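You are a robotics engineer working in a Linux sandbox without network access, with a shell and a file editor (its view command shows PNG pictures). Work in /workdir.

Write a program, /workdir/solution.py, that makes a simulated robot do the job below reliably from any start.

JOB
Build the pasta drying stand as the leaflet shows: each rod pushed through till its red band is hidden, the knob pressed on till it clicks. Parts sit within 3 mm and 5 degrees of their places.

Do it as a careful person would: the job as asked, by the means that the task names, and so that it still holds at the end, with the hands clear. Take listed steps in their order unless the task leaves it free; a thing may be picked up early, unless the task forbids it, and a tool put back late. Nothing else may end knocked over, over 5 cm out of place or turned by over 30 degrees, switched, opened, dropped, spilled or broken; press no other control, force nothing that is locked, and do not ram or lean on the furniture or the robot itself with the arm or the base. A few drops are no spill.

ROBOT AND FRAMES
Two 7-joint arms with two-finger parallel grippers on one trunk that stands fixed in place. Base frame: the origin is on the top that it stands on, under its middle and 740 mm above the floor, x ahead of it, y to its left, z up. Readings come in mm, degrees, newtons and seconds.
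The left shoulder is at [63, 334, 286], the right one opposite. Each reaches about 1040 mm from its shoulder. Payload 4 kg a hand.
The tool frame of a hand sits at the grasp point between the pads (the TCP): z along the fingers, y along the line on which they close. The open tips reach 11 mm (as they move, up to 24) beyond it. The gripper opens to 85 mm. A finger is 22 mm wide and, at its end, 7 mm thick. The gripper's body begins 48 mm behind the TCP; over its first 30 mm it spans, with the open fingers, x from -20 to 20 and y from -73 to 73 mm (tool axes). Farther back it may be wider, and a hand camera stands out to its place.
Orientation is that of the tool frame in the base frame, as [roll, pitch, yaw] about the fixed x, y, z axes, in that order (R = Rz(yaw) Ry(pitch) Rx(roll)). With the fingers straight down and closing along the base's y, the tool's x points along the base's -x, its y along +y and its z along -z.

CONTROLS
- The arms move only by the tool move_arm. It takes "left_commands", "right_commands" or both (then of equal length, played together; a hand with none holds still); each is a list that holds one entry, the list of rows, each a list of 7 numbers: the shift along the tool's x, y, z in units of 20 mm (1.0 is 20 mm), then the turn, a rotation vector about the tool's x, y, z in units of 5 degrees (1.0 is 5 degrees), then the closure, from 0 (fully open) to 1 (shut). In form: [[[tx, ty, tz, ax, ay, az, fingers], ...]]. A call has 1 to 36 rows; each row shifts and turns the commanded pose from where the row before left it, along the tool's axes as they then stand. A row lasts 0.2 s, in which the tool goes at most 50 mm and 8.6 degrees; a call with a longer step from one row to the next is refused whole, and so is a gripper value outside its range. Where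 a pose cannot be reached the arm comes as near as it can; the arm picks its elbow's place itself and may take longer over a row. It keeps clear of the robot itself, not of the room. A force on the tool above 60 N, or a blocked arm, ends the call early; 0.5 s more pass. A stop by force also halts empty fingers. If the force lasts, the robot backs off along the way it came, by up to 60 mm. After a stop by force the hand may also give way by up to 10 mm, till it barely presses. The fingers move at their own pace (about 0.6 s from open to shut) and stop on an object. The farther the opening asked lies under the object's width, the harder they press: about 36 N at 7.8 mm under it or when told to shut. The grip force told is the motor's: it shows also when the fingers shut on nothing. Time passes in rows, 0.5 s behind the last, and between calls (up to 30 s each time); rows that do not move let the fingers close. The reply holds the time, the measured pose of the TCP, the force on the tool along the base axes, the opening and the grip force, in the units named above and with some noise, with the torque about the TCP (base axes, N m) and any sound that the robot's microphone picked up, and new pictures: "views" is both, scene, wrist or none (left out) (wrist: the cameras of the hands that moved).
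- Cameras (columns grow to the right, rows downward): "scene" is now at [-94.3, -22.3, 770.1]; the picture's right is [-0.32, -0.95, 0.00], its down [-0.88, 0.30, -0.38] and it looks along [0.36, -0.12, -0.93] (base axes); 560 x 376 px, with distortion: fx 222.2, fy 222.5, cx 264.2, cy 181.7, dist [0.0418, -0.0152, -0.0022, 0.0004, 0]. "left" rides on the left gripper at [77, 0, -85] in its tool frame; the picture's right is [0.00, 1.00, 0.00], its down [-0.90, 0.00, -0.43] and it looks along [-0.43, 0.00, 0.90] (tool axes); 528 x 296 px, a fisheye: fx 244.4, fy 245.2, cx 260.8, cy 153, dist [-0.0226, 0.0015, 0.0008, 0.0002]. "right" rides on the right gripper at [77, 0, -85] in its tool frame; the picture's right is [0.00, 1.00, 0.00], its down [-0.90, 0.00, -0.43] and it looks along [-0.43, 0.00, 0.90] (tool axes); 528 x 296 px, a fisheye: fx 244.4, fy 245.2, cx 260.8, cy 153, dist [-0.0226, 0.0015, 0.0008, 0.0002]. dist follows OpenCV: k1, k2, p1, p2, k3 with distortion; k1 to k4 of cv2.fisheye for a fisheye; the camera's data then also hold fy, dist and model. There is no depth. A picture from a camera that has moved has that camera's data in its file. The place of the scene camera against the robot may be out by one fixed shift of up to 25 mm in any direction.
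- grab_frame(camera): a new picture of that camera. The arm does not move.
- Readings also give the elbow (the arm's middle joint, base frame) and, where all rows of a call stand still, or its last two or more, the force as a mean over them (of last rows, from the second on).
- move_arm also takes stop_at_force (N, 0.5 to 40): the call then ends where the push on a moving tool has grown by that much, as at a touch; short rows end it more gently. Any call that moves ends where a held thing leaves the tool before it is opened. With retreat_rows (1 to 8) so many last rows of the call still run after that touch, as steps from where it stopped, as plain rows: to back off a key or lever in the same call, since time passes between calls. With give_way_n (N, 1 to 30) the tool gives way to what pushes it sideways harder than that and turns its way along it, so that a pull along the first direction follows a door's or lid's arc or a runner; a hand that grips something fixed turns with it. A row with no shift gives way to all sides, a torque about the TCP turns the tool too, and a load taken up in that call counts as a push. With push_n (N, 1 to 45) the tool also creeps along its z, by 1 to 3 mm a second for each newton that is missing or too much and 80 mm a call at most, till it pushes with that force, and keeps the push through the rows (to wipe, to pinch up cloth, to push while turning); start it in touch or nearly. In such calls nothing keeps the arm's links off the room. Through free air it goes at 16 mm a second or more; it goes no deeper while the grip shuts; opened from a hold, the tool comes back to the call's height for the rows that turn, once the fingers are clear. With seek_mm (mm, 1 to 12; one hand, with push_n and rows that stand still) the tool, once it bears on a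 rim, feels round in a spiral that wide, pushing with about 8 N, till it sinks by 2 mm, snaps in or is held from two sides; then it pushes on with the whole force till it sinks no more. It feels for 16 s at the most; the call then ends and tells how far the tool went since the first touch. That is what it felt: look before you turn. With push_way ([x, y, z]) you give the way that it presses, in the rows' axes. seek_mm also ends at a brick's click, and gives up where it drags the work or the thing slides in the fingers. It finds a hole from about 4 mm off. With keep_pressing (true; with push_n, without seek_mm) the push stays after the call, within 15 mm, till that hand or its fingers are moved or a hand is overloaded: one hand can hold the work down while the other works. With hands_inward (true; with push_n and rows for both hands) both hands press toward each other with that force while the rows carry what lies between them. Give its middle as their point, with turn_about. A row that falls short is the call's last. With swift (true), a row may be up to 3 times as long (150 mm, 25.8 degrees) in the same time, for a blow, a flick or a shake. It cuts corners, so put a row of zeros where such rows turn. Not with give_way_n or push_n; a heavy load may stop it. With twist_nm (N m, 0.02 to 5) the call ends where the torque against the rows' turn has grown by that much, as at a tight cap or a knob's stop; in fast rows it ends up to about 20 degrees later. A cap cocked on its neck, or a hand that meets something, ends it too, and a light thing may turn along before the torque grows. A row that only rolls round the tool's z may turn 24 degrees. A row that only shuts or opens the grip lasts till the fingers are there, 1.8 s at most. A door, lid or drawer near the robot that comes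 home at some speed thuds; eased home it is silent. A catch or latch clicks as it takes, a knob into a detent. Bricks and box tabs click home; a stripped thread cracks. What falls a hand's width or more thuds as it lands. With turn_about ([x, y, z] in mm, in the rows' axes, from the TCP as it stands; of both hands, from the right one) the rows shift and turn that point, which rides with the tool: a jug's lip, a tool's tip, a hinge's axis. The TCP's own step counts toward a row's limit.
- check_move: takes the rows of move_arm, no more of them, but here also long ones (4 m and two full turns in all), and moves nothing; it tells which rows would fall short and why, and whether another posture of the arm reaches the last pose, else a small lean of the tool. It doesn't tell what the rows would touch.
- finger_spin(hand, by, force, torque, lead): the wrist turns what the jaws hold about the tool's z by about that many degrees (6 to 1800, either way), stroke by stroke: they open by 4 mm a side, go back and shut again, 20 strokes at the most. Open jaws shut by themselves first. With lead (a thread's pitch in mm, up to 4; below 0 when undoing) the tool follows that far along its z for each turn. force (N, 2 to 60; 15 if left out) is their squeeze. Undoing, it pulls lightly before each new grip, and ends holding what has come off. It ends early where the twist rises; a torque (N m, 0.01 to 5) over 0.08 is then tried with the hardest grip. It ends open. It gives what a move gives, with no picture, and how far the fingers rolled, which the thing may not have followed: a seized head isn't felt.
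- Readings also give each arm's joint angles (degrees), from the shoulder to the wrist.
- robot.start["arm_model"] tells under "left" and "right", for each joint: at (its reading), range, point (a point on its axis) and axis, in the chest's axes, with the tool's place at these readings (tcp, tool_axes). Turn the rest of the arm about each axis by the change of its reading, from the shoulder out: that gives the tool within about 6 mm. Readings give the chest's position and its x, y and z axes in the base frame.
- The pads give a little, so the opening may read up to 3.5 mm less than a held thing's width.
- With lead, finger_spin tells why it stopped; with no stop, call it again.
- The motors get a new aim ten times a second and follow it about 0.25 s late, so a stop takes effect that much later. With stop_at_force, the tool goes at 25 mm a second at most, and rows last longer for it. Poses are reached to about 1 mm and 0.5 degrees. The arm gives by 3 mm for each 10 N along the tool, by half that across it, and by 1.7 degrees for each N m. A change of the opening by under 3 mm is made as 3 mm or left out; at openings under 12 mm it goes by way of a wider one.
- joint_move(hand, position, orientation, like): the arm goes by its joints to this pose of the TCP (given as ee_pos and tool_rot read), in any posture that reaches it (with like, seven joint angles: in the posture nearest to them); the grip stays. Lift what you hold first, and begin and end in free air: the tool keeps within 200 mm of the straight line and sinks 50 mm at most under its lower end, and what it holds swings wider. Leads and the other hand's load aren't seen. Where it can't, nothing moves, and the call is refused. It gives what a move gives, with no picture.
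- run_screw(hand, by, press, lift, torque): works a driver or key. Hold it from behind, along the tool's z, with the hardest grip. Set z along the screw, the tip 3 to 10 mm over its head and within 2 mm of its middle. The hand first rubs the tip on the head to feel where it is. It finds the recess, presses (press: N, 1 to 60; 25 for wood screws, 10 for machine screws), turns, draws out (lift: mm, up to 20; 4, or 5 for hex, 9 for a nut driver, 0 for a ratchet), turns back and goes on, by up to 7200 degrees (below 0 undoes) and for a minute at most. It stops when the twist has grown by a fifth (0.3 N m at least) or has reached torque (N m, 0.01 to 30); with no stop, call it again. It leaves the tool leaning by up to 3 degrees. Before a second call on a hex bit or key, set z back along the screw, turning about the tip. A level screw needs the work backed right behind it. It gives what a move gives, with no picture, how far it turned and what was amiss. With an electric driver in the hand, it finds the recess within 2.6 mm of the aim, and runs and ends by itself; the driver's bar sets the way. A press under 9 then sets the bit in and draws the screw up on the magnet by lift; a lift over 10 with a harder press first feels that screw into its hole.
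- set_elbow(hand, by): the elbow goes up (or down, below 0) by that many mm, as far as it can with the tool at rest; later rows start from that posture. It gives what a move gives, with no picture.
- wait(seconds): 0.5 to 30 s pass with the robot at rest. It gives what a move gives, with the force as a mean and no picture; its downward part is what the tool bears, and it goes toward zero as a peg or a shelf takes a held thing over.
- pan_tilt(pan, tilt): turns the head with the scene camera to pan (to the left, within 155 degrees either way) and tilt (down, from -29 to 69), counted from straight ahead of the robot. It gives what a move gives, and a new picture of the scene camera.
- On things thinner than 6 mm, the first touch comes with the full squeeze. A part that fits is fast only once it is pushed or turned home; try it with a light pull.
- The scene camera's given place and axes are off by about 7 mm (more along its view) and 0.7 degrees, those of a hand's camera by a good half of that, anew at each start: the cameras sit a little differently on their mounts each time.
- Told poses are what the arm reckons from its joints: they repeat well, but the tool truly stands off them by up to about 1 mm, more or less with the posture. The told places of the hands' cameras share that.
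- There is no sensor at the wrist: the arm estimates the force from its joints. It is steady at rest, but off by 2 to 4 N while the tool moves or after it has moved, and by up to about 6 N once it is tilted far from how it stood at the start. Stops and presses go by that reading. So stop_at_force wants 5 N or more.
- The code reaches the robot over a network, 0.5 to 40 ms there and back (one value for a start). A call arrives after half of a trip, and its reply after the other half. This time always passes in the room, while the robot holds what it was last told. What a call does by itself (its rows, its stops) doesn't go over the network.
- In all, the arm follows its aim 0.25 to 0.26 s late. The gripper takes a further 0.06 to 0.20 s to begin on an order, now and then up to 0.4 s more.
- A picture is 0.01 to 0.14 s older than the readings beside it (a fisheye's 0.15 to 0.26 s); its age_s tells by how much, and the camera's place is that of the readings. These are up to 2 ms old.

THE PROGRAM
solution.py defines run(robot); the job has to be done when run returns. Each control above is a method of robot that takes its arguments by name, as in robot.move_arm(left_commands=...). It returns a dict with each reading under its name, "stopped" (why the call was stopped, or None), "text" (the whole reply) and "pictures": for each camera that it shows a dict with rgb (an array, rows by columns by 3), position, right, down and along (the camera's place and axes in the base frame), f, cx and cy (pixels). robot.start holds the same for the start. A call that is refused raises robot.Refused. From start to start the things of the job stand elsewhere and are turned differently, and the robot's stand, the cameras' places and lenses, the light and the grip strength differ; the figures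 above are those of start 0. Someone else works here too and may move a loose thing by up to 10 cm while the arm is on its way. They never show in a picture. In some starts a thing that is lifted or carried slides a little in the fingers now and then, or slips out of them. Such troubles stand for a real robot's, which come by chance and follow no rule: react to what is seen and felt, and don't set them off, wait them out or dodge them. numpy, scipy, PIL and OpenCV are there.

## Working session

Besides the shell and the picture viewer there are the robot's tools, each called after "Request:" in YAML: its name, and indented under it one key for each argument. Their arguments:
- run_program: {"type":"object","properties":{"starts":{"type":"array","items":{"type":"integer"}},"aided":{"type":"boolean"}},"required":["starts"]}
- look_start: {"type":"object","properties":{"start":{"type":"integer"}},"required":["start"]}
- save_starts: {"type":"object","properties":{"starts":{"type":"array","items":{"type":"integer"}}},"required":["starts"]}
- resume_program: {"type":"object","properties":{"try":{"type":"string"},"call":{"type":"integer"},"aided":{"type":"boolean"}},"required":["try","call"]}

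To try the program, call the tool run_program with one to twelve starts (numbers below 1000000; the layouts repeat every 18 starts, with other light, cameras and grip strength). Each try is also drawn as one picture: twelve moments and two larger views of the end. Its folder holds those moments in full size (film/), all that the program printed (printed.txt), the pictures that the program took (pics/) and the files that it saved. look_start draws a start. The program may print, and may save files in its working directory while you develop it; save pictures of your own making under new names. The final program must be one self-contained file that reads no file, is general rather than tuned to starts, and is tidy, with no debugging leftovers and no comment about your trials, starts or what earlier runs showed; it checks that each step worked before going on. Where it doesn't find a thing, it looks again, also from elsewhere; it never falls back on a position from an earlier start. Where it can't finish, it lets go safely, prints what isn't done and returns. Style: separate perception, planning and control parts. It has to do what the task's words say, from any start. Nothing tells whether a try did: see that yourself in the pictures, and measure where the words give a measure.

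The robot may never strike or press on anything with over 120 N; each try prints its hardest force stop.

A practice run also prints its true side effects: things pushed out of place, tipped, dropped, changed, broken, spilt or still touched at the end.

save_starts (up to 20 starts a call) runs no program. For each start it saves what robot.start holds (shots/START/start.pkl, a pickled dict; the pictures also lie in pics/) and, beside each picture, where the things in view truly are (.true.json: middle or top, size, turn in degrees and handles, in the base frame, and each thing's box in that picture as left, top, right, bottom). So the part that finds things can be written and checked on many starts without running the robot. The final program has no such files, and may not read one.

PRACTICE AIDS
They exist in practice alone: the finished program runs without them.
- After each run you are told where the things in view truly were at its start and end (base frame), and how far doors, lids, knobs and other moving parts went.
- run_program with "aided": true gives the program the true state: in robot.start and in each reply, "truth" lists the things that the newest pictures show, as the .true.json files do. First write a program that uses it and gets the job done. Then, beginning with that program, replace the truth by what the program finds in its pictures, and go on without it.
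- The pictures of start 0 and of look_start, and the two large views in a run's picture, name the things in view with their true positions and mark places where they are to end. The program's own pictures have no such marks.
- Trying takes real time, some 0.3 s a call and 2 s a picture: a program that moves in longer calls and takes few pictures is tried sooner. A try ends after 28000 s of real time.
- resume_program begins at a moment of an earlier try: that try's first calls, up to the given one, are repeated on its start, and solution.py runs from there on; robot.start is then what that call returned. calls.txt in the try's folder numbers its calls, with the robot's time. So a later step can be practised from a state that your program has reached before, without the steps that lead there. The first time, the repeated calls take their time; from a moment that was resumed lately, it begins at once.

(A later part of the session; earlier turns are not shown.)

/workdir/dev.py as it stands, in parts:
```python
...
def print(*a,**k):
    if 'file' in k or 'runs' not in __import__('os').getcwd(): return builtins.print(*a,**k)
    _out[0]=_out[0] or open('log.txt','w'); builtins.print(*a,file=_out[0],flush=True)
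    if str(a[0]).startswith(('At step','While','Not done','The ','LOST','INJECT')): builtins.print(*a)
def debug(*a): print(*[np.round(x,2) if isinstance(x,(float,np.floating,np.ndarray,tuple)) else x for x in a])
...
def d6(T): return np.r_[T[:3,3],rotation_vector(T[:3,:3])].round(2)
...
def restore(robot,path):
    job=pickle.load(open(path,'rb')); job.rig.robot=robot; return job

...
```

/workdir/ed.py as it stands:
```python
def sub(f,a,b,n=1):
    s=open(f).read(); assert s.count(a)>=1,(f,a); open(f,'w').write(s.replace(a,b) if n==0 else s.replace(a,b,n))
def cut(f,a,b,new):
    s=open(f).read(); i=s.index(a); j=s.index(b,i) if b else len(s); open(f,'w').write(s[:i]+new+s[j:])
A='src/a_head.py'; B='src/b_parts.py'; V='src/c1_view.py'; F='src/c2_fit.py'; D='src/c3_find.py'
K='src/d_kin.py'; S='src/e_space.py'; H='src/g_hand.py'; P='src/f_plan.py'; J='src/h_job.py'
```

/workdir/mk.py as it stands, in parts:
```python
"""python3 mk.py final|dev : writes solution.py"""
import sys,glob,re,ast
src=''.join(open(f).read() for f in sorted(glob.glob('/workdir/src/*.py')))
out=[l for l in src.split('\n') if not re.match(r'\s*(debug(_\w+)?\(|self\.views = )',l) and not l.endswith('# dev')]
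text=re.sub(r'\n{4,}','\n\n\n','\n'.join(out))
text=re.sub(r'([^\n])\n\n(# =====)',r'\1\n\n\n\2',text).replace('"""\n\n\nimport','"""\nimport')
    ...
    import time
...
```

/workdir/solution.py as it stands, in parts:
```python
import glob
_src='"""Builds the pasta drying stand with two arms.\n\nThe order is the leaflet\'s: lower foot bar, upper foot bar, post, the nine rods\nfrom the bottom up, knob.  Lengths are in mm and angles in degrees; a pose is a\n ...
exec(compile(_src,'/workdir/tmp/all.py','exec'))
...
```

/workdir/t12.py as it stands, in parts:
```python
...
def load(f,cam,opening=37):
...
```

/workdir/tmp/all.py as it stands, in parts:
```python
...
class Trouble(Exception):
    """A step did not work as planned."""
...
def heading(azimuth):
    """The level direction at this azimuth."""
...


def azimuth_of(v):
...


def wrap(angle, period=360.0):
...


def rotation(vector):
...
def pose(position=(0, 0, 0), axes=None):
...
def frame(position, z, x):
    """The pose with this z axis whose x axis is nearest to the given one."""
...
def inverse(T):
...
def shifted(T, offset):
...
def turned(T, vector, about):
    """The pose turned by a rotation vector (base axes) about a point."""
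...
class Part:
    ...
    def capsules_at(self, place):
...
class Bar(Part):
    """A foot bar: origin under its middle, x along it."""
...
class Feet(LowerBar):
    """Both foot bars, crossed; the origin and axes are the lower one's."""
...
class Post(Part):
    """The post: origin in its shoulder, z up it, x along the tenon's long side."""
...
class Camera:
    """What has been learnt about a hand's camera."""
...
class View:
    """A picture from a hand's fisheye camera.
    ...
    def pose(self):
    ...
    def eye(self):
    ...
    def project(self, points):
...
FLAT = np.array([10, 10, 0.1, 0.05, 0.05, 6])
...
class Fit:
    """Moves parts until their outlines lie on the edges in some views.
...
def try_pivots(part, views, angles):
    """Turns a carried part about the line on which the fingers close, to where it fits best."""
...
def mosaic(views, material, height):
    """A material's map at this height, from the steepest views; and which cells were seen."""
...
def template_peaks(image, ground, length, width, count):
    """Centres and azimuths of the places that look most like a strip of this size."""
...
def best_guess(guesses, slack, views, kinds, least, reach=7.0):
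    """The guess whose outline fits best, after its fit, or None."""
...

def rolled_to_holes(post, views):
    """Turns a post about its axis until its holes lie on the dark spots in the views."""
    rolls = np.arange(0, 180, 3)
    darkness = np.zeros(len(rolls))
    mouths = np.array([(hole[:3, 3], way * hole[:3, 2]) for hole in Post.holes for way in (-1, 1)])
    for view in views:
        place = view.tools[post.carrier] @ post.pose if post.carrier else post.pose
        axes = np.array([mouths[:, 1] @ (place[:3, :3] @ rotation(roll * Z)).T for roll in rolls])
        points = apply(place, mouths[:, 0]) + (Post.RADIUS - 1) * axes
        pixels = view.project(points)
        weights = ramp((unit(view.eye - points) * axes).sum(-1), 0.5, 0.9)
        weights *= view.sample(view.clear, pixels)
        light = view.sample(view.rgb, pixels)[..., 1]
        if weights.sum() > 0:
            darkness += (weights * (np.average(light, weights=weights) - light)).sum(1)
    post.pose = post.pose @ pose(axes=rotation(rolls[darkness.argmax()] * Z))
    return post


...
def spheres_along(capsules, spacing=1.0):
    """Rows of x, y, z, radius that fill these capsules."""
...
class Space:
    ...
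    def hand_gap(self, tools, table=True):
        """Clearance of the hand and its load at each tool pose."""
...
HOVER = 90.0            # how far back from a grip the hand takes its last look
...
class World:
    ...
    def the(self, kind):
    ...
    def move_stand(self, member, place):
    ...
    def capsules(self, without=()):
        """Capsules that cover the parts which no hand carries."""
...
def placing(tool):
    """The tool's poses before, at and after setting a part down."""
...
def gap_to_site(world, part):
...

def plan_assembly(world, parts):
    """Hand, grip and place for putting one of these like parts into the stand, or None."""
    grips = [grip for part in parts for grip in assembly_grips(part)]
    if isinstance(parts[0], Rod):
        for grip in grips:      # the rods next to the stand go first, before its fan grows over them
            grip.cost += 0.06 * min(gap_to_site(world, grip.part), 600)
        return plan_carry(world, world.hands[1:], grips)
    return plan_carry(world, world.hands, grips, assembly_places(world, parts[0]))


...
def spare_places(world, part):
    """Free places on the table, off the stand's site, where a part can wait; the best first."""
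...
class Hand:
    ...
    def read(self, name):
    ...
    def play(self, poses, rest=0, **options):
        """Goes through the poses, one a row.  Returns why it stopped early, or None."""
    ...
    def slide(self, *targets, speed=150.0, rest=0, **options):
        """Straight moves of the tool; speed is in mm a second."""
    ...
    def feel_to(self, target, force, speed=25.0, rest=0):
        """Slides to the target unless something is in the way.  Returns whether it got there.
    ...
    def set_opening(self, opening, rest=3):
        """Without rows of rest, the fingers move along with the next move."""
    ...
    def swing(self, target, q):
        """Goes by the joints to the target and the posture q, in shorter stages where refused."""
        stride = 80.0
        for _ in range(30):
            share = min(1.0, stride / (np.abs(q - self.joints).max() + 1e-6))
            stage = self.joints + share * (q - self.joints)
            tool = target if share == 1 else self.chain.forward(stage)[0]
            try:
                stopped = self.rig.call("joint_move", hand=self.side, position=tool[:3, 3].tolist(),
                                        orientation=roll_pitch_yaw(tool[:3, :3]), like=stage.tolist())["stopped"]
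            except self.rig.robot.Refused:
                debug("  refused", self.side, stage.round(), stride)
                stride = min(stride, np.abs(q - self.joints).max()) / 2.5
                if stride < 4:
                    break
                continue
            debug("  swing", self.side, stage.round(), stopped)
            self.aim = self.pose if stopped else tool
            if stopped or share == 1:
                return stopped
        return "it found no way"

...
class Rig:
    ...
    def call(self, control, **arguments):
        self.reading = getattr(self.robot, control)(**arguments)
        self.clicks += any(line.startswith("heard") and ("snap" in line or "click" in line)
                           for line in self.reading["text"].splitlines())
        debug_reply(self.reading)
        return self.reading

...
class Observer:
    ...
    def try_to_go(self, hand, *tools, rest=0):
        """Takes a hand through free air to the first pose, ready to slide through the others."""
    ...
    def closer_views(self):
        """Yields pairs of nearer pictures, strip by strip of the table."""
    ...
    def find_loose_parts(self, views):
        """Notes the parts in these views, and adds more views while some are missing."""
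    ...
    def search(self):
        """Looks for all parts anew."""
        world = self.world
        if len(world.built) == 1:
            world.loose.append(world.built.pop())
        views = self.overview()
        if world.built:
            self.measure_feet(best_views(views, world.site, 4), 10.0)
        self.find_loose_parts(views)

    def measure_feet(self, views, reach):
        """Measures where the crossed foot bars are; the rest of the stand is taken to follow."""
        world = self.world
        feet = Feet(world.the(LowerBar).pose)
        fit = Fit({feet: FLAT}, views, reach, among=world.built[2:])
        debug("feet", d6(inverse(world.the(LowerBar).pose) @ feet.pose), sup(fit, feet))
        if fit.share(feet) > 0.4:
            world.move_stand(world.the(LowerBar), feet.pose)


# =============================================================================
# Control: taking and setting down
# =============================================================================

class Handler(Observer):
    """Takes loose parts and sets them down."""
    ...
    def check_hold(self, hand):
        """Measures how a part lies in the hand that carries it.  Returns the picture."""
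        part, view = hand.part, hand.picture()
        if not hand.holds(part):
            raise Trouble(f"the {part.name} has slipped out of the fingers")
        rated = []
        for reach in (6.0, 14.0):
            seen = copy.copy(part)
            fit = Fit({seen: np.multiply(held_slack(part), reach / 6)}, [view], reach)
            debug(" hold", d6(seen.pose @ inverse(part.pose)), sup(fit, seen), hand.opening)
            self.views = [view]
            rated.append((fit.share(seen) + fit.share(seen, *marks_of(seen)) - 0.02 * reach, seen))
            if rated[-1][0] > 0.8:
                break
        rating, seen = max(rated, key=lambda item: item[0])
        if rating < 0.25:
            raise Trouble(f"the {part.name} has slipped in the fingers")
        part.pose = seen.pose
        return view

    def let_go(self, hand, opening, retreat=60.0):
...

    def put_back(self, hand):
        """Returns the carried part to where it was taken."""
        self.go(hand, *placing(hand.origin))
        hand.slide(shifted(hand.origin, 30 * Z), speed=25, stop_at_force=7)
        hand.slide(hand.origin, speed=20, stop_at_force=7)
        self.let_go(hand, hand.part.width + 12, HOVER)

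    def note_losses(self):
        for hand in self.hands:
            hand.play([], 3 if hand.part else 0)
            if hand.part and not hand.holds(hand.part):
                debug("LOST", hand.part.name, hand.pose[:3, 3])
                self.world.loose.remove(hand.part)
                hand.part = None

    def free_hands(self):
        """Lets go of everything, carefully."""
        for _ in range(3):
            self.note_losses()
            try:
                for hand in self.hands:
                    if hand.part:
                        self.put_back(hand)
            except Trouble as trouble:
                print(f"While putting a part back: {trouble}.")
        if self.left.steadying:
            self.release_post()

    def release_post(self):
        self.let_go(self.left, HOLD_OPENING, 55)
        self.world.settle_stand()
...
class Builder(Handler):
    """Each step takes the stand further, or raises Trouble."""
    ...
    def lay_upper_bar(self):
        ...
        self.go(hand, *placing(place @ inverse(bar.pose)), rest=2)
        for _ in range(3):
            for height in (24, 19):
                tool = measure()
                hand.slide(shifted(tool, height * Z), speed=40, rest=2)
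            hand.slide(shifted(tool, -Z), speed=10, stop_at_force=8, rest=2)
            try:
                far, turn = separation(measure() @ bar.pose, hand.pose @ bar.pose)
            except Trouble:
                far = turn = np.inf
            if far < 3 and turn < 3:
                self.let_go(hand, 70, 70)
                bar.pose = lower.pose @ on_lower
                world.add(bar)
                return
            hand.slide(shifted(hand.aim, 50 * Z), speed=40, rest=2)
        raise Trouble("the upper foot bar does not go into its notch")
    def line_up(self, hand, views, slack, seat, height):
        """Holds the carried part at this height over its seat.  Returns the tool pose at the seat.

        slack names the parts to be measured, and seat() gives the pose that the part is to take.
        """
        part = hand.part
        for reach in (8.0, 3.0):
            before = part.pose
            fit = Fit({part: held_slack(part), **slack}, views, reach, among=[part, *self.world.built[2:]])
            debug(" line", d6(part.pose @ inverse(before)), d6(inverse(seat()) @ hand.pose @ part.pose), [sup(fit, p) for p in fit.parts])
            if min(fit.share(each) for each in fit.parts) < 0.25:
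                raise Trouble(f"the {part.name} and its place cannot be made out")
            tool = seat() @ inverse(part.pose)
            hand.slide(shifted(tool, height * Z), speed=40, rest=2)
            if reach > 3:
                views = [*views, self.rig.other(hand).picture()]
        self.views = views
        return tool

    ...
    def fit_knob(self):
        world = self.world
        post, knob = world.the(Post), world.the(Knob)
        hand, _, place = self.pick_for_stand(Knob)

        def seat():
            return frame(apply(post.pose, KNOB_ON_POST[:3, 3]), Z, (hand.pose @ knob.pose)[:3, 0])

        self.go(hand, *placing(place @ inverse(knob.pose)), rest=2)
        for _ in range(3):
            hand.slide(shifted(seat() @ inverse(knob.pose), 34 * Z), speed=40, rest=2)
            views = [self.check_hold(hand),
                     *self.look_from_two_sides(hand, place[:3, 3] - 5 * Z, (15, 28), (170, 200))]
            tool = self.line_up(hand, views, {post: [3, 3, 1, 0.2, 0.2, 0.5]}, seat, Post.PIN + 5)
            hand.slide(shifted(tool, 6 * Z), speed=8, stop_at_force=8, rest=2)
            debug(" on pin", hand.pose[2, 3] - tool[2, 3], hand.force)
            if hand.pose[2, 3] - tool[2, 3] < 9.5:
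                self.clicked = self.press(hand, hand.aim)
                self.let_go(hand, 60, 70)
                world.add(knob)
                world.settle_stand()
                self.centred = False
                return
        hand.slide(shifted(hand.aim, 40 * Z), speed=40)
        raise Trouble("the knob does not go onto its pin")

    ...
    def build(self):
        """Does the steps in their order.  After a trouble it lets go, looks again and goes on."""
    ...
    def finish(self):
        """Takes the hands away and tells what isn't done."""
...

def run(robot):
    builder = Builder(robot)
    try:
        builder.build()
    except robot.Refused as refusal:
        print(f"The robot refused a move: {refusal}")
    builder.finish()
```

View /workdir/tmp/m.png

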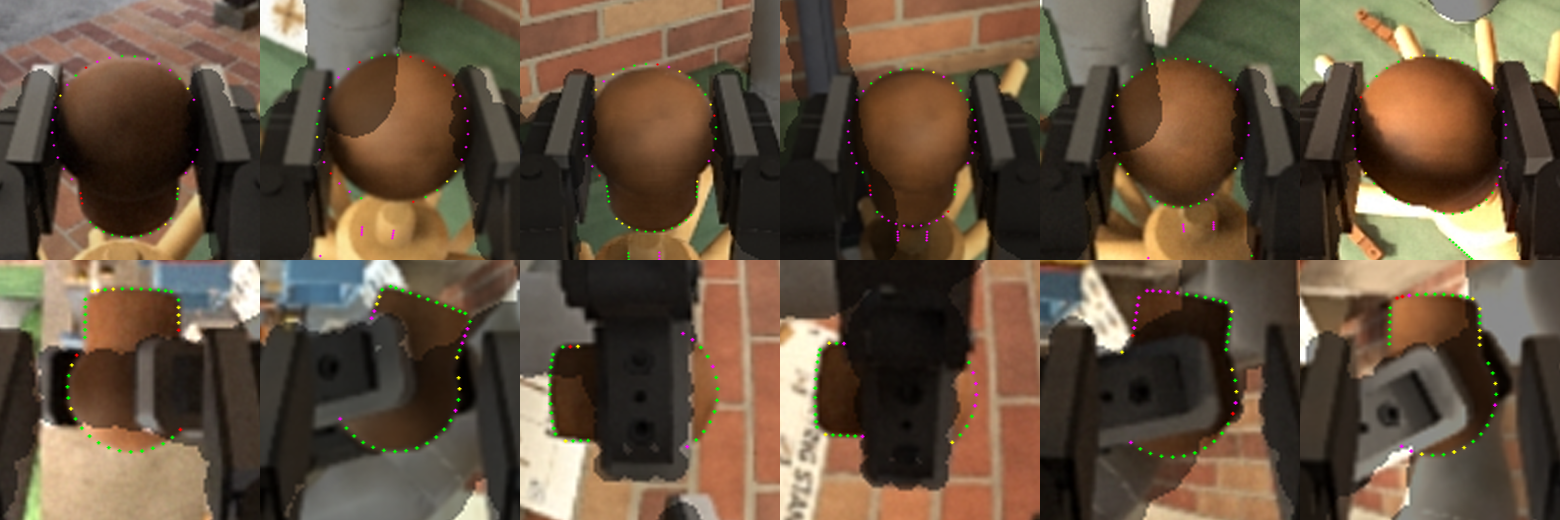

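```bash
cd /workdir && cat > tmp/e1.py <<'EOF'
from ed import *
# knob: no own-camera fit
sub(J,'''            raise Trouble(f"the {part.name} has slipped out of the fingers")
        rated = []
''','''            raise Trouble(f"the {part.name} has slipped out of the fingers")
        if isinstance(part, Knob):      # its ball hides the neck from this camera
            return view
        rated = []
''')
sub(J,'''            tool = self.line_up(hand, views, {post: [3, 3, 1, 0.2, 0.2, 0.5]}, seat, Post.PIN + 5)
''','''            try_pivots(knob, views[1:], np.arange(-36, 37, 3))
            tool = self.line_up(hand, views, {post: [3, 3, 1, 0.2, 0.2, 0.5]}, seat, Post.PIN + 5)
''')
sub(J,'''            tool = seat() @ inverse(part.pose)
            hand.slide(shifted(tool, height * Z), speed=40, rest=2)
''','''            tool = seat() @ inverse(part.pose)
            space = self.world.space(hand, without=[part, *slack])
            debug("  gap", space.hand_gap(tool))
            if space.hand_gap(tool)[0] < -3 or hand.slide(shifted(tool, height * Z), speed=40, rest=2):
                raise Trouble(f"the {part.name} cannot be brought to its place as it is held")
''')
# put back
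cut(J,'    def put_back(self, hand):','    def note_losses','''    def put_back(self, hand):
        """Returns the carried part to where it was taken, or else to any free place."""
        part, lying = hand.part, copy.copy(hand.part)
        lying.pose = hand.origin @ part.pose
        spare = (place @ inverse(part.pose) for place in itertools.islice(spare_places(self.world, lying), 20))
        if not isinstance(part, Rod):
            hand.slide(shifted(hand.aim, 40 * Z), speed=60)
        for tool in itertools.chain([hand.origin], spare):
            if self.try_to_go(hand, *placing(tool)):
                hand.slide(shifted(tool, 40 * Z), speed=60)
                self.lower_and_let_go(hand, tool)
                return
        raise Trouble(f"there is no way to put the {part.name} down")

    def lower_and_let_go(self, hand, tool):
        """Lowers the carried part to this tool pose, or till it bears on something."""
        hand.feel_to(tool, 7, speed=20)
        self.let_go(hand, hand.part.width + 12, HOVER)

''')
sub(J,'''                print(f"While putting a part back: {trouble}.")
        if self.left''','''                print(f"While putting a part back: {trouble}.")
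        for hand in self.hands:
            if hand.part:
                spheres = spheres_along(hand.part.capsules_at(hand.pose @ hand.part.pose))
                self.lower_and_let_go(hand, shifted(hand.aim, -(spheres[:, 2] - spheres[:, 3]).min() * Z))
        if self.left''')
# feet
cut(J,'''        if world.built:
            self.measure_feet''','''

# =====''','''        if world.built:
            self.locate_stand(views)
        self.find_loose_parts(views)

    def locate_stand(self, views):
        """Finds the crossed foot bars, near their last place or anywhere; the rest of the stand follows."""
        world = self.world
        lower = world.the(LowerBar)
        feet = find_feet(views, world.ground, lower.pose)
        if feet is None:
            views += next(self.closer_views())
            feet = find_feet(views, world.ground, lower.pose)
        if feet is None:
            raise Trouble("the stand cannot be found")
        debug("feet", d6(inverse(lower.pose) @ feet.pose), feet.rating)
        world.move_stand(lower, feet.pose)
        if np.linalg.norm(feet.pose[:3, 3] - world.site) > 25:
            world.site = feet.pose[:3, 3] * [1, 1, 0]
''')
sub(D,'''def rolled_to_holes(''','''def find_feet(views, ground, last):
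    """The crossed foot bars, turned as nearly as can be like their last known pose; or None."""
    wood = mosaic(views, "wood", 24.0)[0] * ground.area
    known = azimuth_of(last[:3, 0])
    places = [last, *(frame([*centre, 0], Z, heading(known + wrap(azimuth - known, 90)))
                      for centre, azimuth in template_peaks(wood, ground, Bar.LENGTH, Bar.WIDTH, 4))]
    return next(filter(None, (best_guess([Feet(place)], FLAT, views, {RIM: 1.0}, 0.4, 10.0)
                              for place in places)), None)


def rolled_to_holes(''')
# refusals
sub(H,'''        self.reading = getattr(self.robot, control)(**arguments)
''','''        try:
            self.reading = getattr(self.robot, control)(**arguments)
        except self.robot.Refused as refusal:
            raise Trouble(f"the robot refused a move ({refusal})") from refusal
''')
sub(H,"            except self.rig.robot.Refused:","            except Trouble:")
cut(J,'def run(robot)',None,'''def run(robot):
    builder = Builder(robot)
    try:
        builder.build()
    finally:
        builder.finish()
''')
sub(J,'''            except Trouble as trouble:
                print(f"At step''','''            except (Trouble, ValueError) as trouble:
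                print(f"At step''')
# covered rods
sub(P,'''            grip.cost += 0.06 * min(gap_to_site(world, grip.part), 600)
''','''            grip.cost += 0.06 * min(gap_to_site(world, grip.part), 600) + 80 * covered(world, grip.part)
''')
sub(P,'''def plan_assembly(''','''def covered(world, part):
    """Whether another loose part lies across this one."""
    own = spheres_along(part.capsules_at(part.pose), 0)
    others = spheres_along(world.capsules(without=[part, *world.built]), 0)
    offsets = others[:, None, :3] - own[:, :3]
    return bool(((np.linalg.norm(offsets[..., :2], axis=-1) < others[:, 3:]) & (offsets[..., 2] > 5)).any())


def plan_assembly(''')
EOF
PYTHONPATH=. python3 tmp/e1.py && cat > tmp/d3.py <<'EOF'
exec(open('dev.py').read())
for f in sorted(glob.glob('runs/0[23]*/trouble*.pkl'))[-40:]:
    try: job=restore(None,f)
    except Exception as e: continue
    print(f,len(job.world.built),[covered(job.world,r) for r in job.world.loose if isinstance(r,Rod) and not r.carrier].count(True))
EOF
python3 tmp/d3.py | tail -22; grep -h "^feet" runs/*/log.txt
```

```text
runs/022_start3/trouble1.pkl 7 0
runs/022_start6/trouble1.pkl 8 0
runs/022_start6/trouble2.pkl 8 0
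runs/022_start6/trouble3.pkl 8 0
runs/025_start109/trouble1.pkl 4 0
runs/025_start109/trouble2.pkl 4 0
runs/025_start109/trouble3.pkl 10 0
runs/025_start109/trouble4.pkl 12 0
runs/025_start112/trouble1.pkl 0 0
runs/025_start112/trouble2.pkl 1 0
runs/025_start120/trouble1.pkl 0 0
runs/025_start122/trouble1.pkl 0 0
runs/026_start114/trouble1.pkl 4 0
runs/032_start137/trouble1.pkl 9 0
runs/032_start141/trouble1.pkl 0 0
runs/032_start141/trouble2.pkl 0 0
runs/032_start141/trouble3.pkl 0 0
runs/032_start142/trouble1.pkl 0 0
feet [-0.6   4.52 -0.01 -0.02  0.    1.86] 465/529
feet [-5.35 -0.5  -0.01 -0.01 -0.    1.54] 438/484
```

```bash
cd /workdir && cat > tmp/d3.py <<'EOF'
exec(open('dev.py').read())
for f in sorted(glob.glob('runs/032*/step13.pkl')):
    job=restore(None,f); w=job.world; lo=w.the(LowerBar).pose
    for off in (np.eye(4),pose((60,50,0),rotation(20*Z))):
        feet=find_feet(job.views,w.ground,lo@off); print(f[5:17],feet and (d6(inverse(lo)@feet.pose),round(feet.rating,2)))
EOF
python3 tmp/d3.py; cat > tmp/inj.py <<'EOF'

import os as _os
_start=int(_os.getcwd().split('start')[-1]) if 'start' in _os.getcwd() else 0
_rng=np.random.default_rng(_start); _cnt=collections.Counter(); _take=Handler.take
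_PLAN={'LowerBar':(1,),'UpperBar':(1,),'Post':(1,),'Knob':(1,),'Rod':(1,4,8)}
def _inj_take(self,hand,grip):
    _take(self,hand,grip)
    k=type(grip.part).__name__; _cnt[k]+=1
    if _cnt[k] in _PLAN.get(k,()):
        d=_rng.normal(0,8,3)*[1,1,0]; a=_rng.normal(0,5)
        print('INJECT',k,d.round(),round(a))
        hand.slide(turned(shifted(hand.aim,d),a*Z,hand.aim[:3,3]),speed=60)
        c=hand.closure; hand.set_opening(grip.part.width+10,2); hand.closure=c; hand.play([],3)
        raise Trouble('injected drop')
Handler.take=_inj_take
EOF
python3 mk.py dev && cat tmp/inj.py >> solution.py
```

```text
032_start129 (array([-0.04, -1.01,  0.01, -0.  ,  0.  ,  1.6 ]), np.float64(0.44))
032_start129 (array([-0.12, -1.06,  0.01, -0.  ,  0.  ,  1.6 ]), np.float64(0.44))
032_start134 (array([ 0.97, -0.55,  0.01,  0.  ,  0.  ,  1.93]), np.float64(0.43))
032_start134 None
032_start137 (array([ 1.16,  0.95, -0.  , -0.  ,  0.  ,  2.01]), np.float64(0.47))
032_start137 None
032_start139 (array([-0.86, -0.32, -0.  ,  0.  ,  0.  ,  2.62]), np.float64(0.45))
032_start139 (array([-0.79, -0.32, -0.  ,  0.  ,  0.  ,  2.62]), np.float64(0.45))
032_start141 (array([-0.6 ,  0.33,  0.  , -0.  ,  0.  ,  1.1 ]), np.float64(0.49))
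032_start141 None
032_start142 (array([-0.34,  0.21,  0.  , -0.  ,  0.  ,  2.11]), np.float64(0.54))
032_start142 None
032_start143 (array([ 1.1 , -0.17,  0.  ,  0.  , -0.  ,  2.51]), np.float64(0.5))
032_start143 (array([ 1.13, -0.18,  0.  ,  0.  , -0.  ,  2.51]), np.float64(0.5))
2700 lines; long: [1485, 1675, 1926, 2222, 2396]
```

```bash
cd /workdir && cat > tmp/e1.py <<'EOF'
from ed import *
cut(D,'def find_feet(','def rolled_to_holes(','''def find_feet(views, ground, stand):
    """The crossed foot bars of a stand, turned as nearly as can be like its last pose; or None."""
    last, wood = stand[0].pose, mosaic(views, "wood", 24.0)[0] * ground.area
    known = azimuth_of(last[:3, 0])
    others = (frame([*centre, 0], Z, heading(known + wrap(azimuth - known, 90)))
              for centre, azimuth in template_peaks(wood, ground, Bar.LENGTH, Bar.WIDTH, 6))
    for place in itertools.chain([last], others):
        riders = [type(part)(place @ inverse(last) @ part.pose) for part in stand[2:]]
        if feet := best_guess([Feet(place)], FLAT, views, {RIM: 1.0}, 0.45, 10.0, riders):
            return feet
    return None


''')
sub(D,'def best_guess(guesses, slack, views, kinds, least, reach=7.0):','def best_guess(guesses, slack, views, kinds, least, reach=7.0, among=()):')
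sub(D,'fit = Fit({part: slack}, near, reach)','fit = Fit({part: slack}, near, reach, among=among)')
sub(J,'find_feet(views, world.ground, lower.pose)','find_feet(views, world.ground, world.built)',0)
EOF
PYTHONPATH=. python3 tmp/e1.py; cat > tmp/d3.py <<'EOF'
exec(open('dev.py').read())
for f in sorted(glob.glob('runs/032*/step13.pkl')):
    job=restore(None,f); w=job.world; lo=w.the(LowerBar).pose.copy()
    for off in (np.eye(4),pose((60,50,0),rotation(20*Z))):
        w.move_stand(w.the(LowerBar),lo@off)
        feet=find_feet(job.views,w.ground,w.built); print(f[5:17],feet and (d6(inverse(lo)@feet.pose),round(float(feet.rating),2)))
EOF
python3 tmp/d3.py; python3 mk.py dev && cat tmp/inj.py >> solution.py
```

```text
032_start129 (array([ 0.08, -1.65,  0.01,  0.  ,  0.  ,  1.8 ]), 0.95)
032_start129 (array([ 0.16, -1.73,  0.01,  0.  ,  0.  ,  1.85]), 0.74)
032_start134 (array([ 1.03, -1.16,  0.01,  0.  ,  0.  ,  2.04]), 0.92)
032_start134 None
032_start137 (array([ 0.8 ,  0.73, -0.  , -0.  , -0.  ,  2.05]), 0.94)
032_start137 None
032_start139 (array([-0.97, -0.43, -0.  ,  0.  , -0.  ,  2.6 ]), 0.88)
032_start139 (array([-1.02, -0.53, -0.  ,  0.  , -0.  ,  2.6 ]), 0.8)
032_start141 (array([-0.56,  0.35,  0.  , -0.  ,  0.  ,  1.04]), 0.94)
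032_start141 (array([-0.88,  0.64,  0.  , -0.  ,  0.  ,  1.16]), 0.67)
032_start142 (array([-0.54, -0.18,  0.  ,  0.  , -0.  ,  2.1 ]), 0.91)
032_start142 None
032_start143 (array([ 1.03, -0.19,  0.  , -0.  , -0.  ,  2.49]), 0.95)
032_start143 (array([ 1.13, -0.2 ,  0.  , -0.  , -0.  ,  2.47]), 0.87)
2703 lines; long: [1488, 1678, 1929, 2225, 2399]
```

Request:
run_program:
  starts: [126,127,130,131]

```text
start 126: the program ran to its end; ended at 1391 s after 805 calls; force stops 0; side effects: none; picture: runs/033_start126/film.png
truly, at the start (base frame, mm): lower foot bar middle [212.0, -261.0, 15.0], turned 124.0 degrees; upper foot bar middle [192.0, -4.0, 15.0], turned -40.0 degrees; drilled post middle [319.0, 162.0, 27.0], turned 90.0 degrees; drying rod middle [325.0, -657.0, 18.0], turned 180.0 degrees; drying rod middle [246.0, -760.0, 6.0], turned 156.0 degrees; drying rod middle [325.0, -598.0, 18.0], turned 180.0 degrees; drying rod middle [325.0, -569.0, 18.0], turned 180.0 degrees; drying rod middle [325.0, -541.0, 18.0], turned 180.0 degrees; drying rod middle [325.0, -512.0, 18.0], turned 180.0 degrees; drying rod middle [325.0, -483.0, 18.0], turned 180.0 degrees; drying rod middle [325.0, -454.0, 18.0], turned 180.0 degrees; drying rod middle [423.0, -293.0, 6.0], turned -65.0 degrees; acorn knob middle [409.0, 70.0, 17.0], turned 48.0 degrees
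truly, at the end (base frame, mm): lower foot bar middle [362.0, -160.0, 15.0], turned 126.0 degrees; upper foot bar middle [362.0, -160.0, 15.0], turned -144.0 degrees; drilled post middle [362.0, -160.0, 174.0], turned -55.0 degrees; drying rod middle [363.0, -159.0, 231.0], turned 25.0 degrees; drying rod middle [362.0, -158.0, 291.0], turned -95.0 degrees; drying rod middle [363.0, -160.0, 251.0], turned 46.0 degrees; drying rod middle [363.0, -160.0, 211.0], turned 6.0 degrees; drying rod middle [362.0, -160.0, 191.0], turned -14.0 degrees; drying rod middle [362.0, -161.0, 171.0], turned -35.0 degrees; drying rod middle [362.0, -161.0, 271.0], turned -114.0 degrees; drying rod middle [362.0, -159.0, 311.0], turned 107.0 degrees; drying rod middle [362.0, -161.0, 151.0], turned 125.0 degrees; acorn knob middle [362.0, -160.0, 353.0], turned 48.0 degrees; brood frame middle [235.0, 711.0, 65.0], turned 90.0 degrees
INJECT Rod [1. 1. 0.] 4
At step 1: injected drop.
LOST rod [ 404.7 -250.7   89.8]
INJECT LowerBar [-11.   5.   0.] -2
At step 1: injected drop.
LOST lower foot bar [ 177.6 -219.9   90.6]
INJECT UpperBar [ 0.  3. -0.] -11
At step 2: injected drop.
LOST upper foot bar [160.8  27.3  89.9]
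INJECT Post [ 5. -5. -0.] -8
At step 3: injected drop.
LOST post [331.8 155.7  95.2]
INJECT Rod [-12.  -9.  -0.] -7
At step 5: injected drop.
LOST rod [ 439.5 -464.    99.8]
INJECT Rod [ 3. -3.  0.] 4
At step 8: injected drop.
LOST rod [ 455.9 -606.1   98.1]
INJECT Knob [-7.  4. -0.] 2
At step 13: injected drop.
LOST knob [399.7  71.7  89.9]
The stand is built.

start 127: the program ran to its end; ended at 420 s after 163 calls; force stops 0; side effects: none; picture: runs/033_start127/film.png
truly, at the start (base frame, mm): lower foot bar middle [312.0, 63.0, 15.0], turned -90.0 degrees; upper foot bar middle [142.0, 489.0, 15.0], turned 4.0 degrees; drilled post middle [269.0, 412.0, 27.0], turned 90.0 degrees; drying rod middle [275.0, -407.0, 18.0], turned 180.0 degrees; drying rod middle [275.0, -377.0, 18.0], turned 180.0 degrees; drying rod middle [275.0, -348.0, 18.0], turned 180.0 degrees; drying rod middle [315.0, -486.0, 6.0], turned 169.0 degrees; drying rod middle [275.0, -291.0, 18.0], turned 180.0 degrees; drying rod middle [275.0, -262.0, 18.0], turned 180.0 degrees; drying rod middle [275.0, -233.0, 18.0], turned 180.0 degrees; drying rod middle [152.0, -97.0, 6.0], turned -180.0 degrees; drying rod middle [403.0, 17.0, 6.0], turned -105.0 degrees; acorn knob middle [228.0, 153.0, 17.0], turned 142.0 degrees
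truly, at the end (base frame, mm): lower foot bar middle [312.0, 56.0, 15.0], turned -92.0 degrees; upper foot bar middle [142.0, 489.0, 15.0], turned 4.0 degrees; drilled post middle [269.0, 412.0, 27.0], turned 90.0 degrees; drying rod middle [275.0, -407.0, 18.0], turned 180.0 degrees; drying rod middle [275.0, -377.0, 18.0], turned 180.0 degrees; drying rod middle [275.0, -348.0, 18.0], turned 180.0 degrees; drying rod middle [315.0, -486.0, 6.0], turned 169.0 degrees; drying rod middle [275.0, -291.0, 18.0], turned 180.0 degrees; drying rod middle [275.0, -262.0, 18.0], turned 180.0 degrees; drying rod middle [275.0, -233.0, 18.0], turned 180.0 degrees; drying rod middle [213.0, -518.0, 6.0], turned 167.0 degrees; drying rod middle [403.0, 17.0, 6.0], turned -105.0 degrees; acorn knob middle [296.0, 261.0, 20.0], turned -17.0 degrees
INJECT Rod [-13. -15.   0.] -2
At step 1: injected drop.
LOST rod [ 184.5 -110.3   91.2]
At step 1: the rod is not where it was.
INJECT Knob [-14.  13.   0.] -6
At step 1: injected drop.
LOST knob [231.4 156.9  88.5]
At step 1: there is no way to move the knob.
At step 1: there is no way to move the knob.
At step 1: there is no way to move the knob.
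INJECT LowerBar [-2. -6.  0.] -2
At step 1: injected drop.
LOST lower foot bar [310.2  13.7  90.9]
Not done: lower foot bar: 1 of 1 not fitted; upper foot bar: 1 of 1 not fitted; post: 1 of 1 not fitted; rod: 9 of 9 not fitted; knob: 1 of 1 not fitted; the rods were not all seen to be centred; the knob has not clicked.

start 130: the program ran to its end; ended at 1368 s after 784 calls; force stops 0; side effects: none; picture: runs/033_start130/film.png
truly, at the start (base frame, mm): lower foot bar middle [180.0, -237.0, 15.0], turned 88.0 degrees; upper foot bar middle [194.0, 30.0, 15.0], turned 16.0 degrees; drilled post middle [219.0, 162.0, 27.0], turned 90.0 degrees; drying rod middle [225.0, -657.0, 18.0], turned 180.0 degrees; drying rod middle [222.0, -761.0, 6.0], turned 167.0 degrees; drying rod middle [225.0, -598.0, 18.0], turned 180.0 degrees; drying rod middle [225.0, -569.0, 18.0], turned 180.0 degrees; drying rod middle [225.0, -541.0, 18.0], turned 180.0 degrees; drying rod middle [225.0, -512.0, 18.0], turned 180.0 degrees; drying rod middle [225.0, -483.0, 18.0], turned 180.0 degrees; drying rod middle [324.0, -206.0, 6.0], turned 116.0 degrees; drying rod middle [225.0, -425.0, 18.0], turned 180.0 degrees; acorn knob middle [10.0, -168.0, 17.0], turned 30.0 degrees; leaflet middle [-164.0, -585.0, 133.0], turned 96.0 degrees
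truly, at the end (base frame, mm): lower foot bar middle [278.0, -89.0, 15.0], turned 149.0 degrees; upper foot bar middle [278.0, -89.0, 15.0], turned 59.0 degrees; drilled post middle [278.0, -89.0, 174.0], turned 148.0 degrees; drying rod middle [278.0, -89.0, 271.0], turned 89.0 degrees; drying rod middle [278.0, -90.0, 291.0], turned 108.0 degrees; drying rod middle [279.0, -90.0, 251.0], turned 68.0 degrees; drying rod middle [278.0, -89.0, 171.0], turned -12.0 degrees; drying rod middle [279.0, -89.0, 231.0], turned 48.0 degrees; drying rod middle [279.0, -89.0, 211.0], turned 28.0 degrees; drying rod middle [278.0, -90.0, 191.0], turned 8.0 degrees; drying rod middle [279.0, -89.0, 311.0], turned -52.0 degrees; drying rod middle [278.0, -89.0, 151.0], turned -32.0 degrees; acorn knob middle [278.0, -89.0, 353.0], turned -2.0 degrees; brood frame middle [135.0, 711.0, 65.0], turned 90.0 degrees
INJECT Rod [ 2.  8. -0.] 1
At step 1: injected drop.
LOST rod [ 305.2 -156.7   90.4]
INJECT LowerBar [ 0. 11.  0.] 1
At step 1: injected drop.
LOST lower foot bar [ 181.6 -181.3   90.4]
INJECT UpperBar [-9. -0. -0.] 0
At step 2: injected drop.
LOST upper foot bar [144.   19.4  90. ]
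INJECT Post [-14.  -4.  -0.] -6
At step 3: injected drop.
LOST post [230.6 161.   96.5]
INJECT Rod [10. -4.  0.] -5
At step 5: injected drop.
LOST rod [ 362.9 -487.3   97.9]
At step 5: the right arm was stopped on its way (stopped in row 4 (right hand): the held thing left the tool; the commanded pose is now the measured one).
LOST rod [ 353.9 -513.9  194.9]
INJECT Rod [ 6. -5.  0.] -4
At step 7: injected drop.
LOST rod [ 356.4 -516.1   98.1]
INJECT Knob [ 0. -2. -0.] -5
At step 13: injected drop.
LOST knob [  -7.2 -178.8   88.7]
The stand is built.

start 131: the program ran to its end; ended at 1333 s after 757 calls; force stops 0; side effects: none; picture: runs/033_start131/film.png
truly, at the start (base frame, mm): lower foot bar middle [243.0, -50.0, 15.0], turned -112.0 degrees; upper foot bar middle [275.0, 165.0, 15.0], turned 4.0 degrees; drilled post middle [269.0, 262.0, 27.0], turned 90.0 degrees; drying rod middle [162.0, -658.0, 6.0], turned 22.0 degrees; drying rod middle [275.0, -526.0, 18.0], turned -180.0 degrees; drying rod middle [275.0, -497.0, 18.0], turned -180.0 degrees; drying rod middle [211.0, -468.0, 16.0], turned 0.0 degrees; drying rod middle [275.0, -441.0, 18.0], turned 180.0 degrees; drying rod middle [275.0, -412.0, 18.0], turned 180.0 degrees; drying rod middle [275.0, -383.0, 18.0], turned 180.0 degrees; drying rod middle [275.0, -354.0, 18.0], turned 180.0 degrees; drying rod middle [275.0, -325.0, 18.0], turned 180.0 degrees; acorn knob middle [335.0, -257.0, 17.0], turned -67.0 degrees
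truly, at the end (base frame, mm): lower foot bar middle [306.0, -12.0, 15.0], turned -31.0 degrees; upper foot bar middle [306.0, -12.0, 15.0], turned 59.0 degrees; drilled post middle [306.0, -12.0, 174.0], turned 147.0 degrees; drying rod middle [306.0, -12.0, 311.0], turned -53.0 degrees; drying rod middle [305.0, -12.0, 251.0], turned 68.0 degrees; drying rod middle [306.0, -12.0, 271.0], turned 88.0 degrees; drying rod middle [306.0, -13.0, 291.0], turned -72.0 degrees; drying rod middle [306.0, -13.0, 231.0], turned 47.0 degrees; drying rod middle [305.0, -12.0, 211.0], turned 27.0 degrees; drying rod middle [305.0, -13.0, 151.0], turned -32.0 degrees; drying rod middle [306.0, -13.0, 171.0], turned -13.0 degrees; drying rod middle [306.0, -13.0, 191.0], turned 8.0 degrees; acorn knob middle [306.0, -12.0, 353.0], turned 13.0 degrees
INJECT LowerBar [-1. 10. -0.] -2
At step 1: injected drop.
LOST lower foot bar [260.7   3.7  89.9]
INJECT UpperBar [16.  8. -0.] 4
At step 2: injected drop.
LOST upper foot bar [246.5 168.7  89.7]
INJECT Post [-1.  1.  0.] -6
At step 3: injected drop.
LOST post [297.3 264.8  94.9]
INJECT Rod [-11.  -0.   0.] 7
At step 4: injected drop.
LOST rod [ 392.6 -327.4   98. ]
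INJECT Rod [ -4. -20.   0.] -2
At step 6: injected drop.
LOST rod [ 399.6 -435.6   99.6]
INJECT Rod [ 2. -2.  0.] -3
At step 9: injected drop.
LOST rod [ 404.6 -500.4   99.9]
INJECT Knob [11. -8. -0.] 3
At step 13: injected drop.
LOST knob [ 346.7 -262.3   90.8]
The stand is built.
```

```bash
cd /workdir && grep -v -E "swing|HEARD" runs/033_start127/log.txt | cut -c1-260 | sed -E "s/\('rod'[^)]*\), //g" | head -50; cat > tmp/d2.py <<'EOF'
import glob,json,numpy as np
exec(open('dev.py').read())
from PIL import Image
fs=sorted(glob.glob('runs/033_start127/pics/*.json')); out=[]
for f in fs[-22:]:
    j=json.load(open(f)); 
    if 'dist' not in j: continue
    im=np.array(Image.open(f[:-5]+'.png').convert('RGB')); j['rgb']=im; j.setdefault('f',j.get('fx'))
    v=View(j,Camera('left'),{},np.zeros((0,4))); c=np.array([296,261,20.]); p=v.project(c[None])[0].round().astype(int)
    if 30<p[0]<500 and 25<p[1]<275 and np.linalg.norm(v.eye-c)<480: out.append(np.array(Image.fromarray(im).crop((p[0]-36,p[1]-36,p[0]+36,p[1]+36)).resize((250,250),Image.BICUBIC))); print(f,v.eye.round())
Image.fromarray(np.hstack(out[:5])).save('tmp/m.png')
EOF
python3 tmp/d2.py
```

```text
found [('lower', 312, 65, 15, 0.91), ('upper', 142, 491, 15, 0.9), ('post', 268, 414, 26, 0.92), ('rod', 275, -37
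site [240.   6.   0.]
aside rod [ 204. -522.    6.]
take rod right [153. -96.   6.] 1.92 36 25.0
check rod [0.72 0.72 0.17] 54/54 7/7 10/10
 hold [-0.13  0.6  -0.76 -0.17  1.35 -0.22] 35/43 10/10 12.1
INJECT Rod [-13. -15.   0.] -2
At step 1: injected drop.
== TROUBLE 1 at 72.2
LOST rod [ 184.5 -110.3   91.2]
found [('lower', 312, 65, 15, 0.87), ('upper', 141, 491, 15, 0.91), ('post', 268, 414, 27, 0.92), ('rod', 276, -
aside rod [ 216. -510.    6.]
take rod right [ 140. -108.    6.] 8.18 36 111.5
check rod [ 0.05 -0.37 -0.01] 80/80 7/7 10/10
 hold [-0.82  0.47 -1.81 -0.12  0.91 -0.03] 25/36 7/7 5/5 12.1
 hold [ 0.09 -0.02 -0.33  0.    0.11 -0.04] 25/36 7/7 5/5 12.1
  stop right stopped in row 3 (right hand): the force on the tool changed by as much as was asked; the commanded pose now lies on the row's line, as far along as the tool got 2.1 0.38 [ 0.8 -0.6  1.9] 12.1 140.2
check rod [-0.87 -0.26  0.01] 0/80 0/11 1/10
At step 1: the rod is not where it was.
== TROUBLE 2 at 143.7
found [('lower', 312, 65, 15, 0.86), ('upper', 142, 492, 15, 0.89), ('post', 268, 414, 26, 0.9), ('rod', 276, -2
aside knob [300. 258.  17.]
take knob left [231. 153.  17.] 1.65 60 172.0
check knob [-0.52 -0.44 -0.32] 42/42
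INJECT Knob [-14.  13.   0.] -6
At step 1: injected drop.
== TROUBLE 3 at 194.9
LOST knob [231.4 156.9  88.5]
found [('lower', 312, 64, 15, 0.92), ('upper', 142, 492, 15, 0.88), ('post', 268, 414, 26, 0.92), ('rod', 276, -
At step 1: there is no way to move the knob.
== TROUBLE 4 at 230.1
found [('lower', 312, 64, 15, 0.89), ('upper', 141, 491, 15, 0.88), ('post', 268, 414, 26, 0.92), ('rod', 276, -
At step 1: there is no way to move the knob.
== TROUBLE 5 at 271.1
found [('lower', 312, 64, 15, 0.86), ('upper', 141, 492, 15, 0.91), ('post', 268, 414, 27, 0.93), ('rod', 276, -
At step 1: there is no way to move the knob.
== TROUBLE 6 at 313.6
found [('lower', 312, 64, 15, 0.88), ('upper', 141, 492, 15, 0.9), ('post', 268, 414, 27, 0.92), ('rod', 275, -3
aside knob [300. 258.  17.]
take knob left [258. 156.  17.] 13.28 44 362.6
check knob [ 0.82 -1.76  1.12] 28/44
check knob [-2.04  3.09  0.08] 23/42
take lower foot bar right [312.  64.  15.] 0.0 74 395.2
check lower foot bar [ 1.63 -1.22 -0.  ] 76/88 28/28
 hold [-0.73  0.69  2.42  0.06  0.17 -0.31] 57/60 13/28 49.9
INJECT LowerBar [-2. -6.  0.] -2
At step 1: injected drop.
== TROUBLE 7 at 414.5
LOST lower foot bar [310.2  13.7  90.9]
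Not done: lower foot bar: 1 of 1 not fitted; upper foot bar: 1 of 1 not fitted; post: 1 of 1 not fitted; rod: 9 of 9 not fitted; knob: 1 of 1 not fitted; the rods were not all seen to be centred; the knob has not clicked.
runs/033_start127/pics/121_left.json [399. 231. 360.]
runs/033_start127/pics/131_left.json [270. 131. 450.]
runs/033_start127/pics/133_left.json [299. 291. 380.]
runs/033_start127/pics/135_left.json [399. 232. 360.]
runs/033_start127/pics/145_left.json [271. 132. 450.]
runs/033_start127/pics/147_left.json [300. 291. 380.]
runs/033_start127/pics/151_left.json [400. 231. 360.]
runs/033_start127/pics/163_left.json [337.  40. 165.]
runs/033_start127/pics/169_left.json [351.  76. 145.]
runs/033_start127/pics/171_left.json [368. 177. 149.]
runs/033_start127/pics/177_left.json [378. 144. 166.]
```

View /workdir/tmp/m.png

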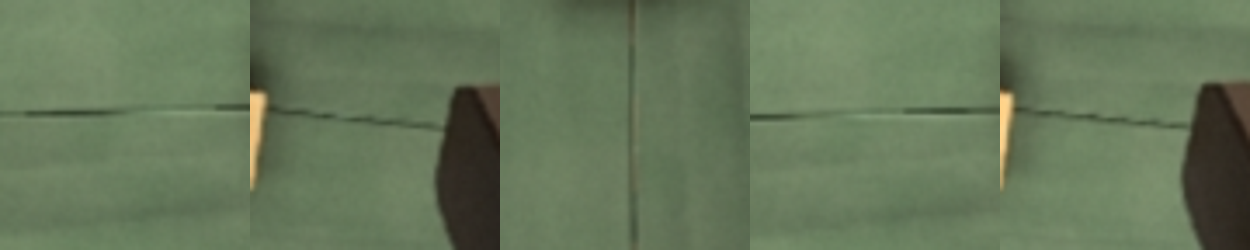

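```bash
cd /workdir && cat > tmp/d2.py <<'EOF'
import glob,json,numpy as np
exec(open('dev.py').read())
from PIL import Image
fs=sorted(glob.glob('runs/033_start127/pics/*.json')); out=[]
for f in fs[-12:]:
    j=json.load(open(f)); 
    if 'dist' not in j: continue
    im=np.array(Image.open(f[:-5]+'.png').convert('RGB')); j['rgb']=im; j.setdefault('f',j.get('fx'))
    n=int(f.split('/')[-1][:3])
    v=View(j,Camera('left'),{},np.zeros((0,4))); c=np.array([258,156,17.]) if n<165 else np.array([296,261,20.]); p=v.project(c[None])[0].round().astype(int)
    r=int(10000/np.linalg.norm(v.eye-c))
    if 30<p[0]<500 and 25<p[1]<275 and np.linalg.norm(v.eye-c)<480: out.append(np.array(Image.fromarray(im).crop((p[0]-r,p[1]-r,p[0]+r,p[1]+r)).resize((220,220),Image.BICUBIC))); print(f,v.eye.round())
Image.fromarray(np.hstack(out[-6:])).save('tmp/m.png')
EOF
python3 tmp/d2.py; python3 - <<'EOF'
import json,glob
for f in sorted(glob.glob('/workdir/shots/1/*.true.json')+glob.glob('/workdir/shots/1/pics/*.true.json'))[:1]:
    t=json.load(open(f)); t=t['things'] if isinstance(t,dict) else t
    print([x for x in t if 'knob' in x['name']])
EOF
```

```text
runs/033_start127/pics/145_left.json [271. 132. 450.]
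runs/033_start127/pics/147_left.json [300. 291. 380.]
runs/033_start127/pics/151_left.json [400. 231. 360.]
runs/033_start127/pics/163_left.json [337.  40. 165.]
runs/033_start127/pics/169_left.json [351.  76. 145.]
runs/033_start127/pics/171_left.json [368. 177. 149.]
runs/033_start127/pics/177_left.json [378. 144. 166.]
[{'name': 'acorn knob', 'centre': [228.0, 153.0, 17.0], 'size': [34.0, 34.0, 42.0], 'yaw': 142.0, 'tilt': 90, 'foot_top_z': [0.0, 34.0], 'box': [361, -79, 399, -48]}]
```

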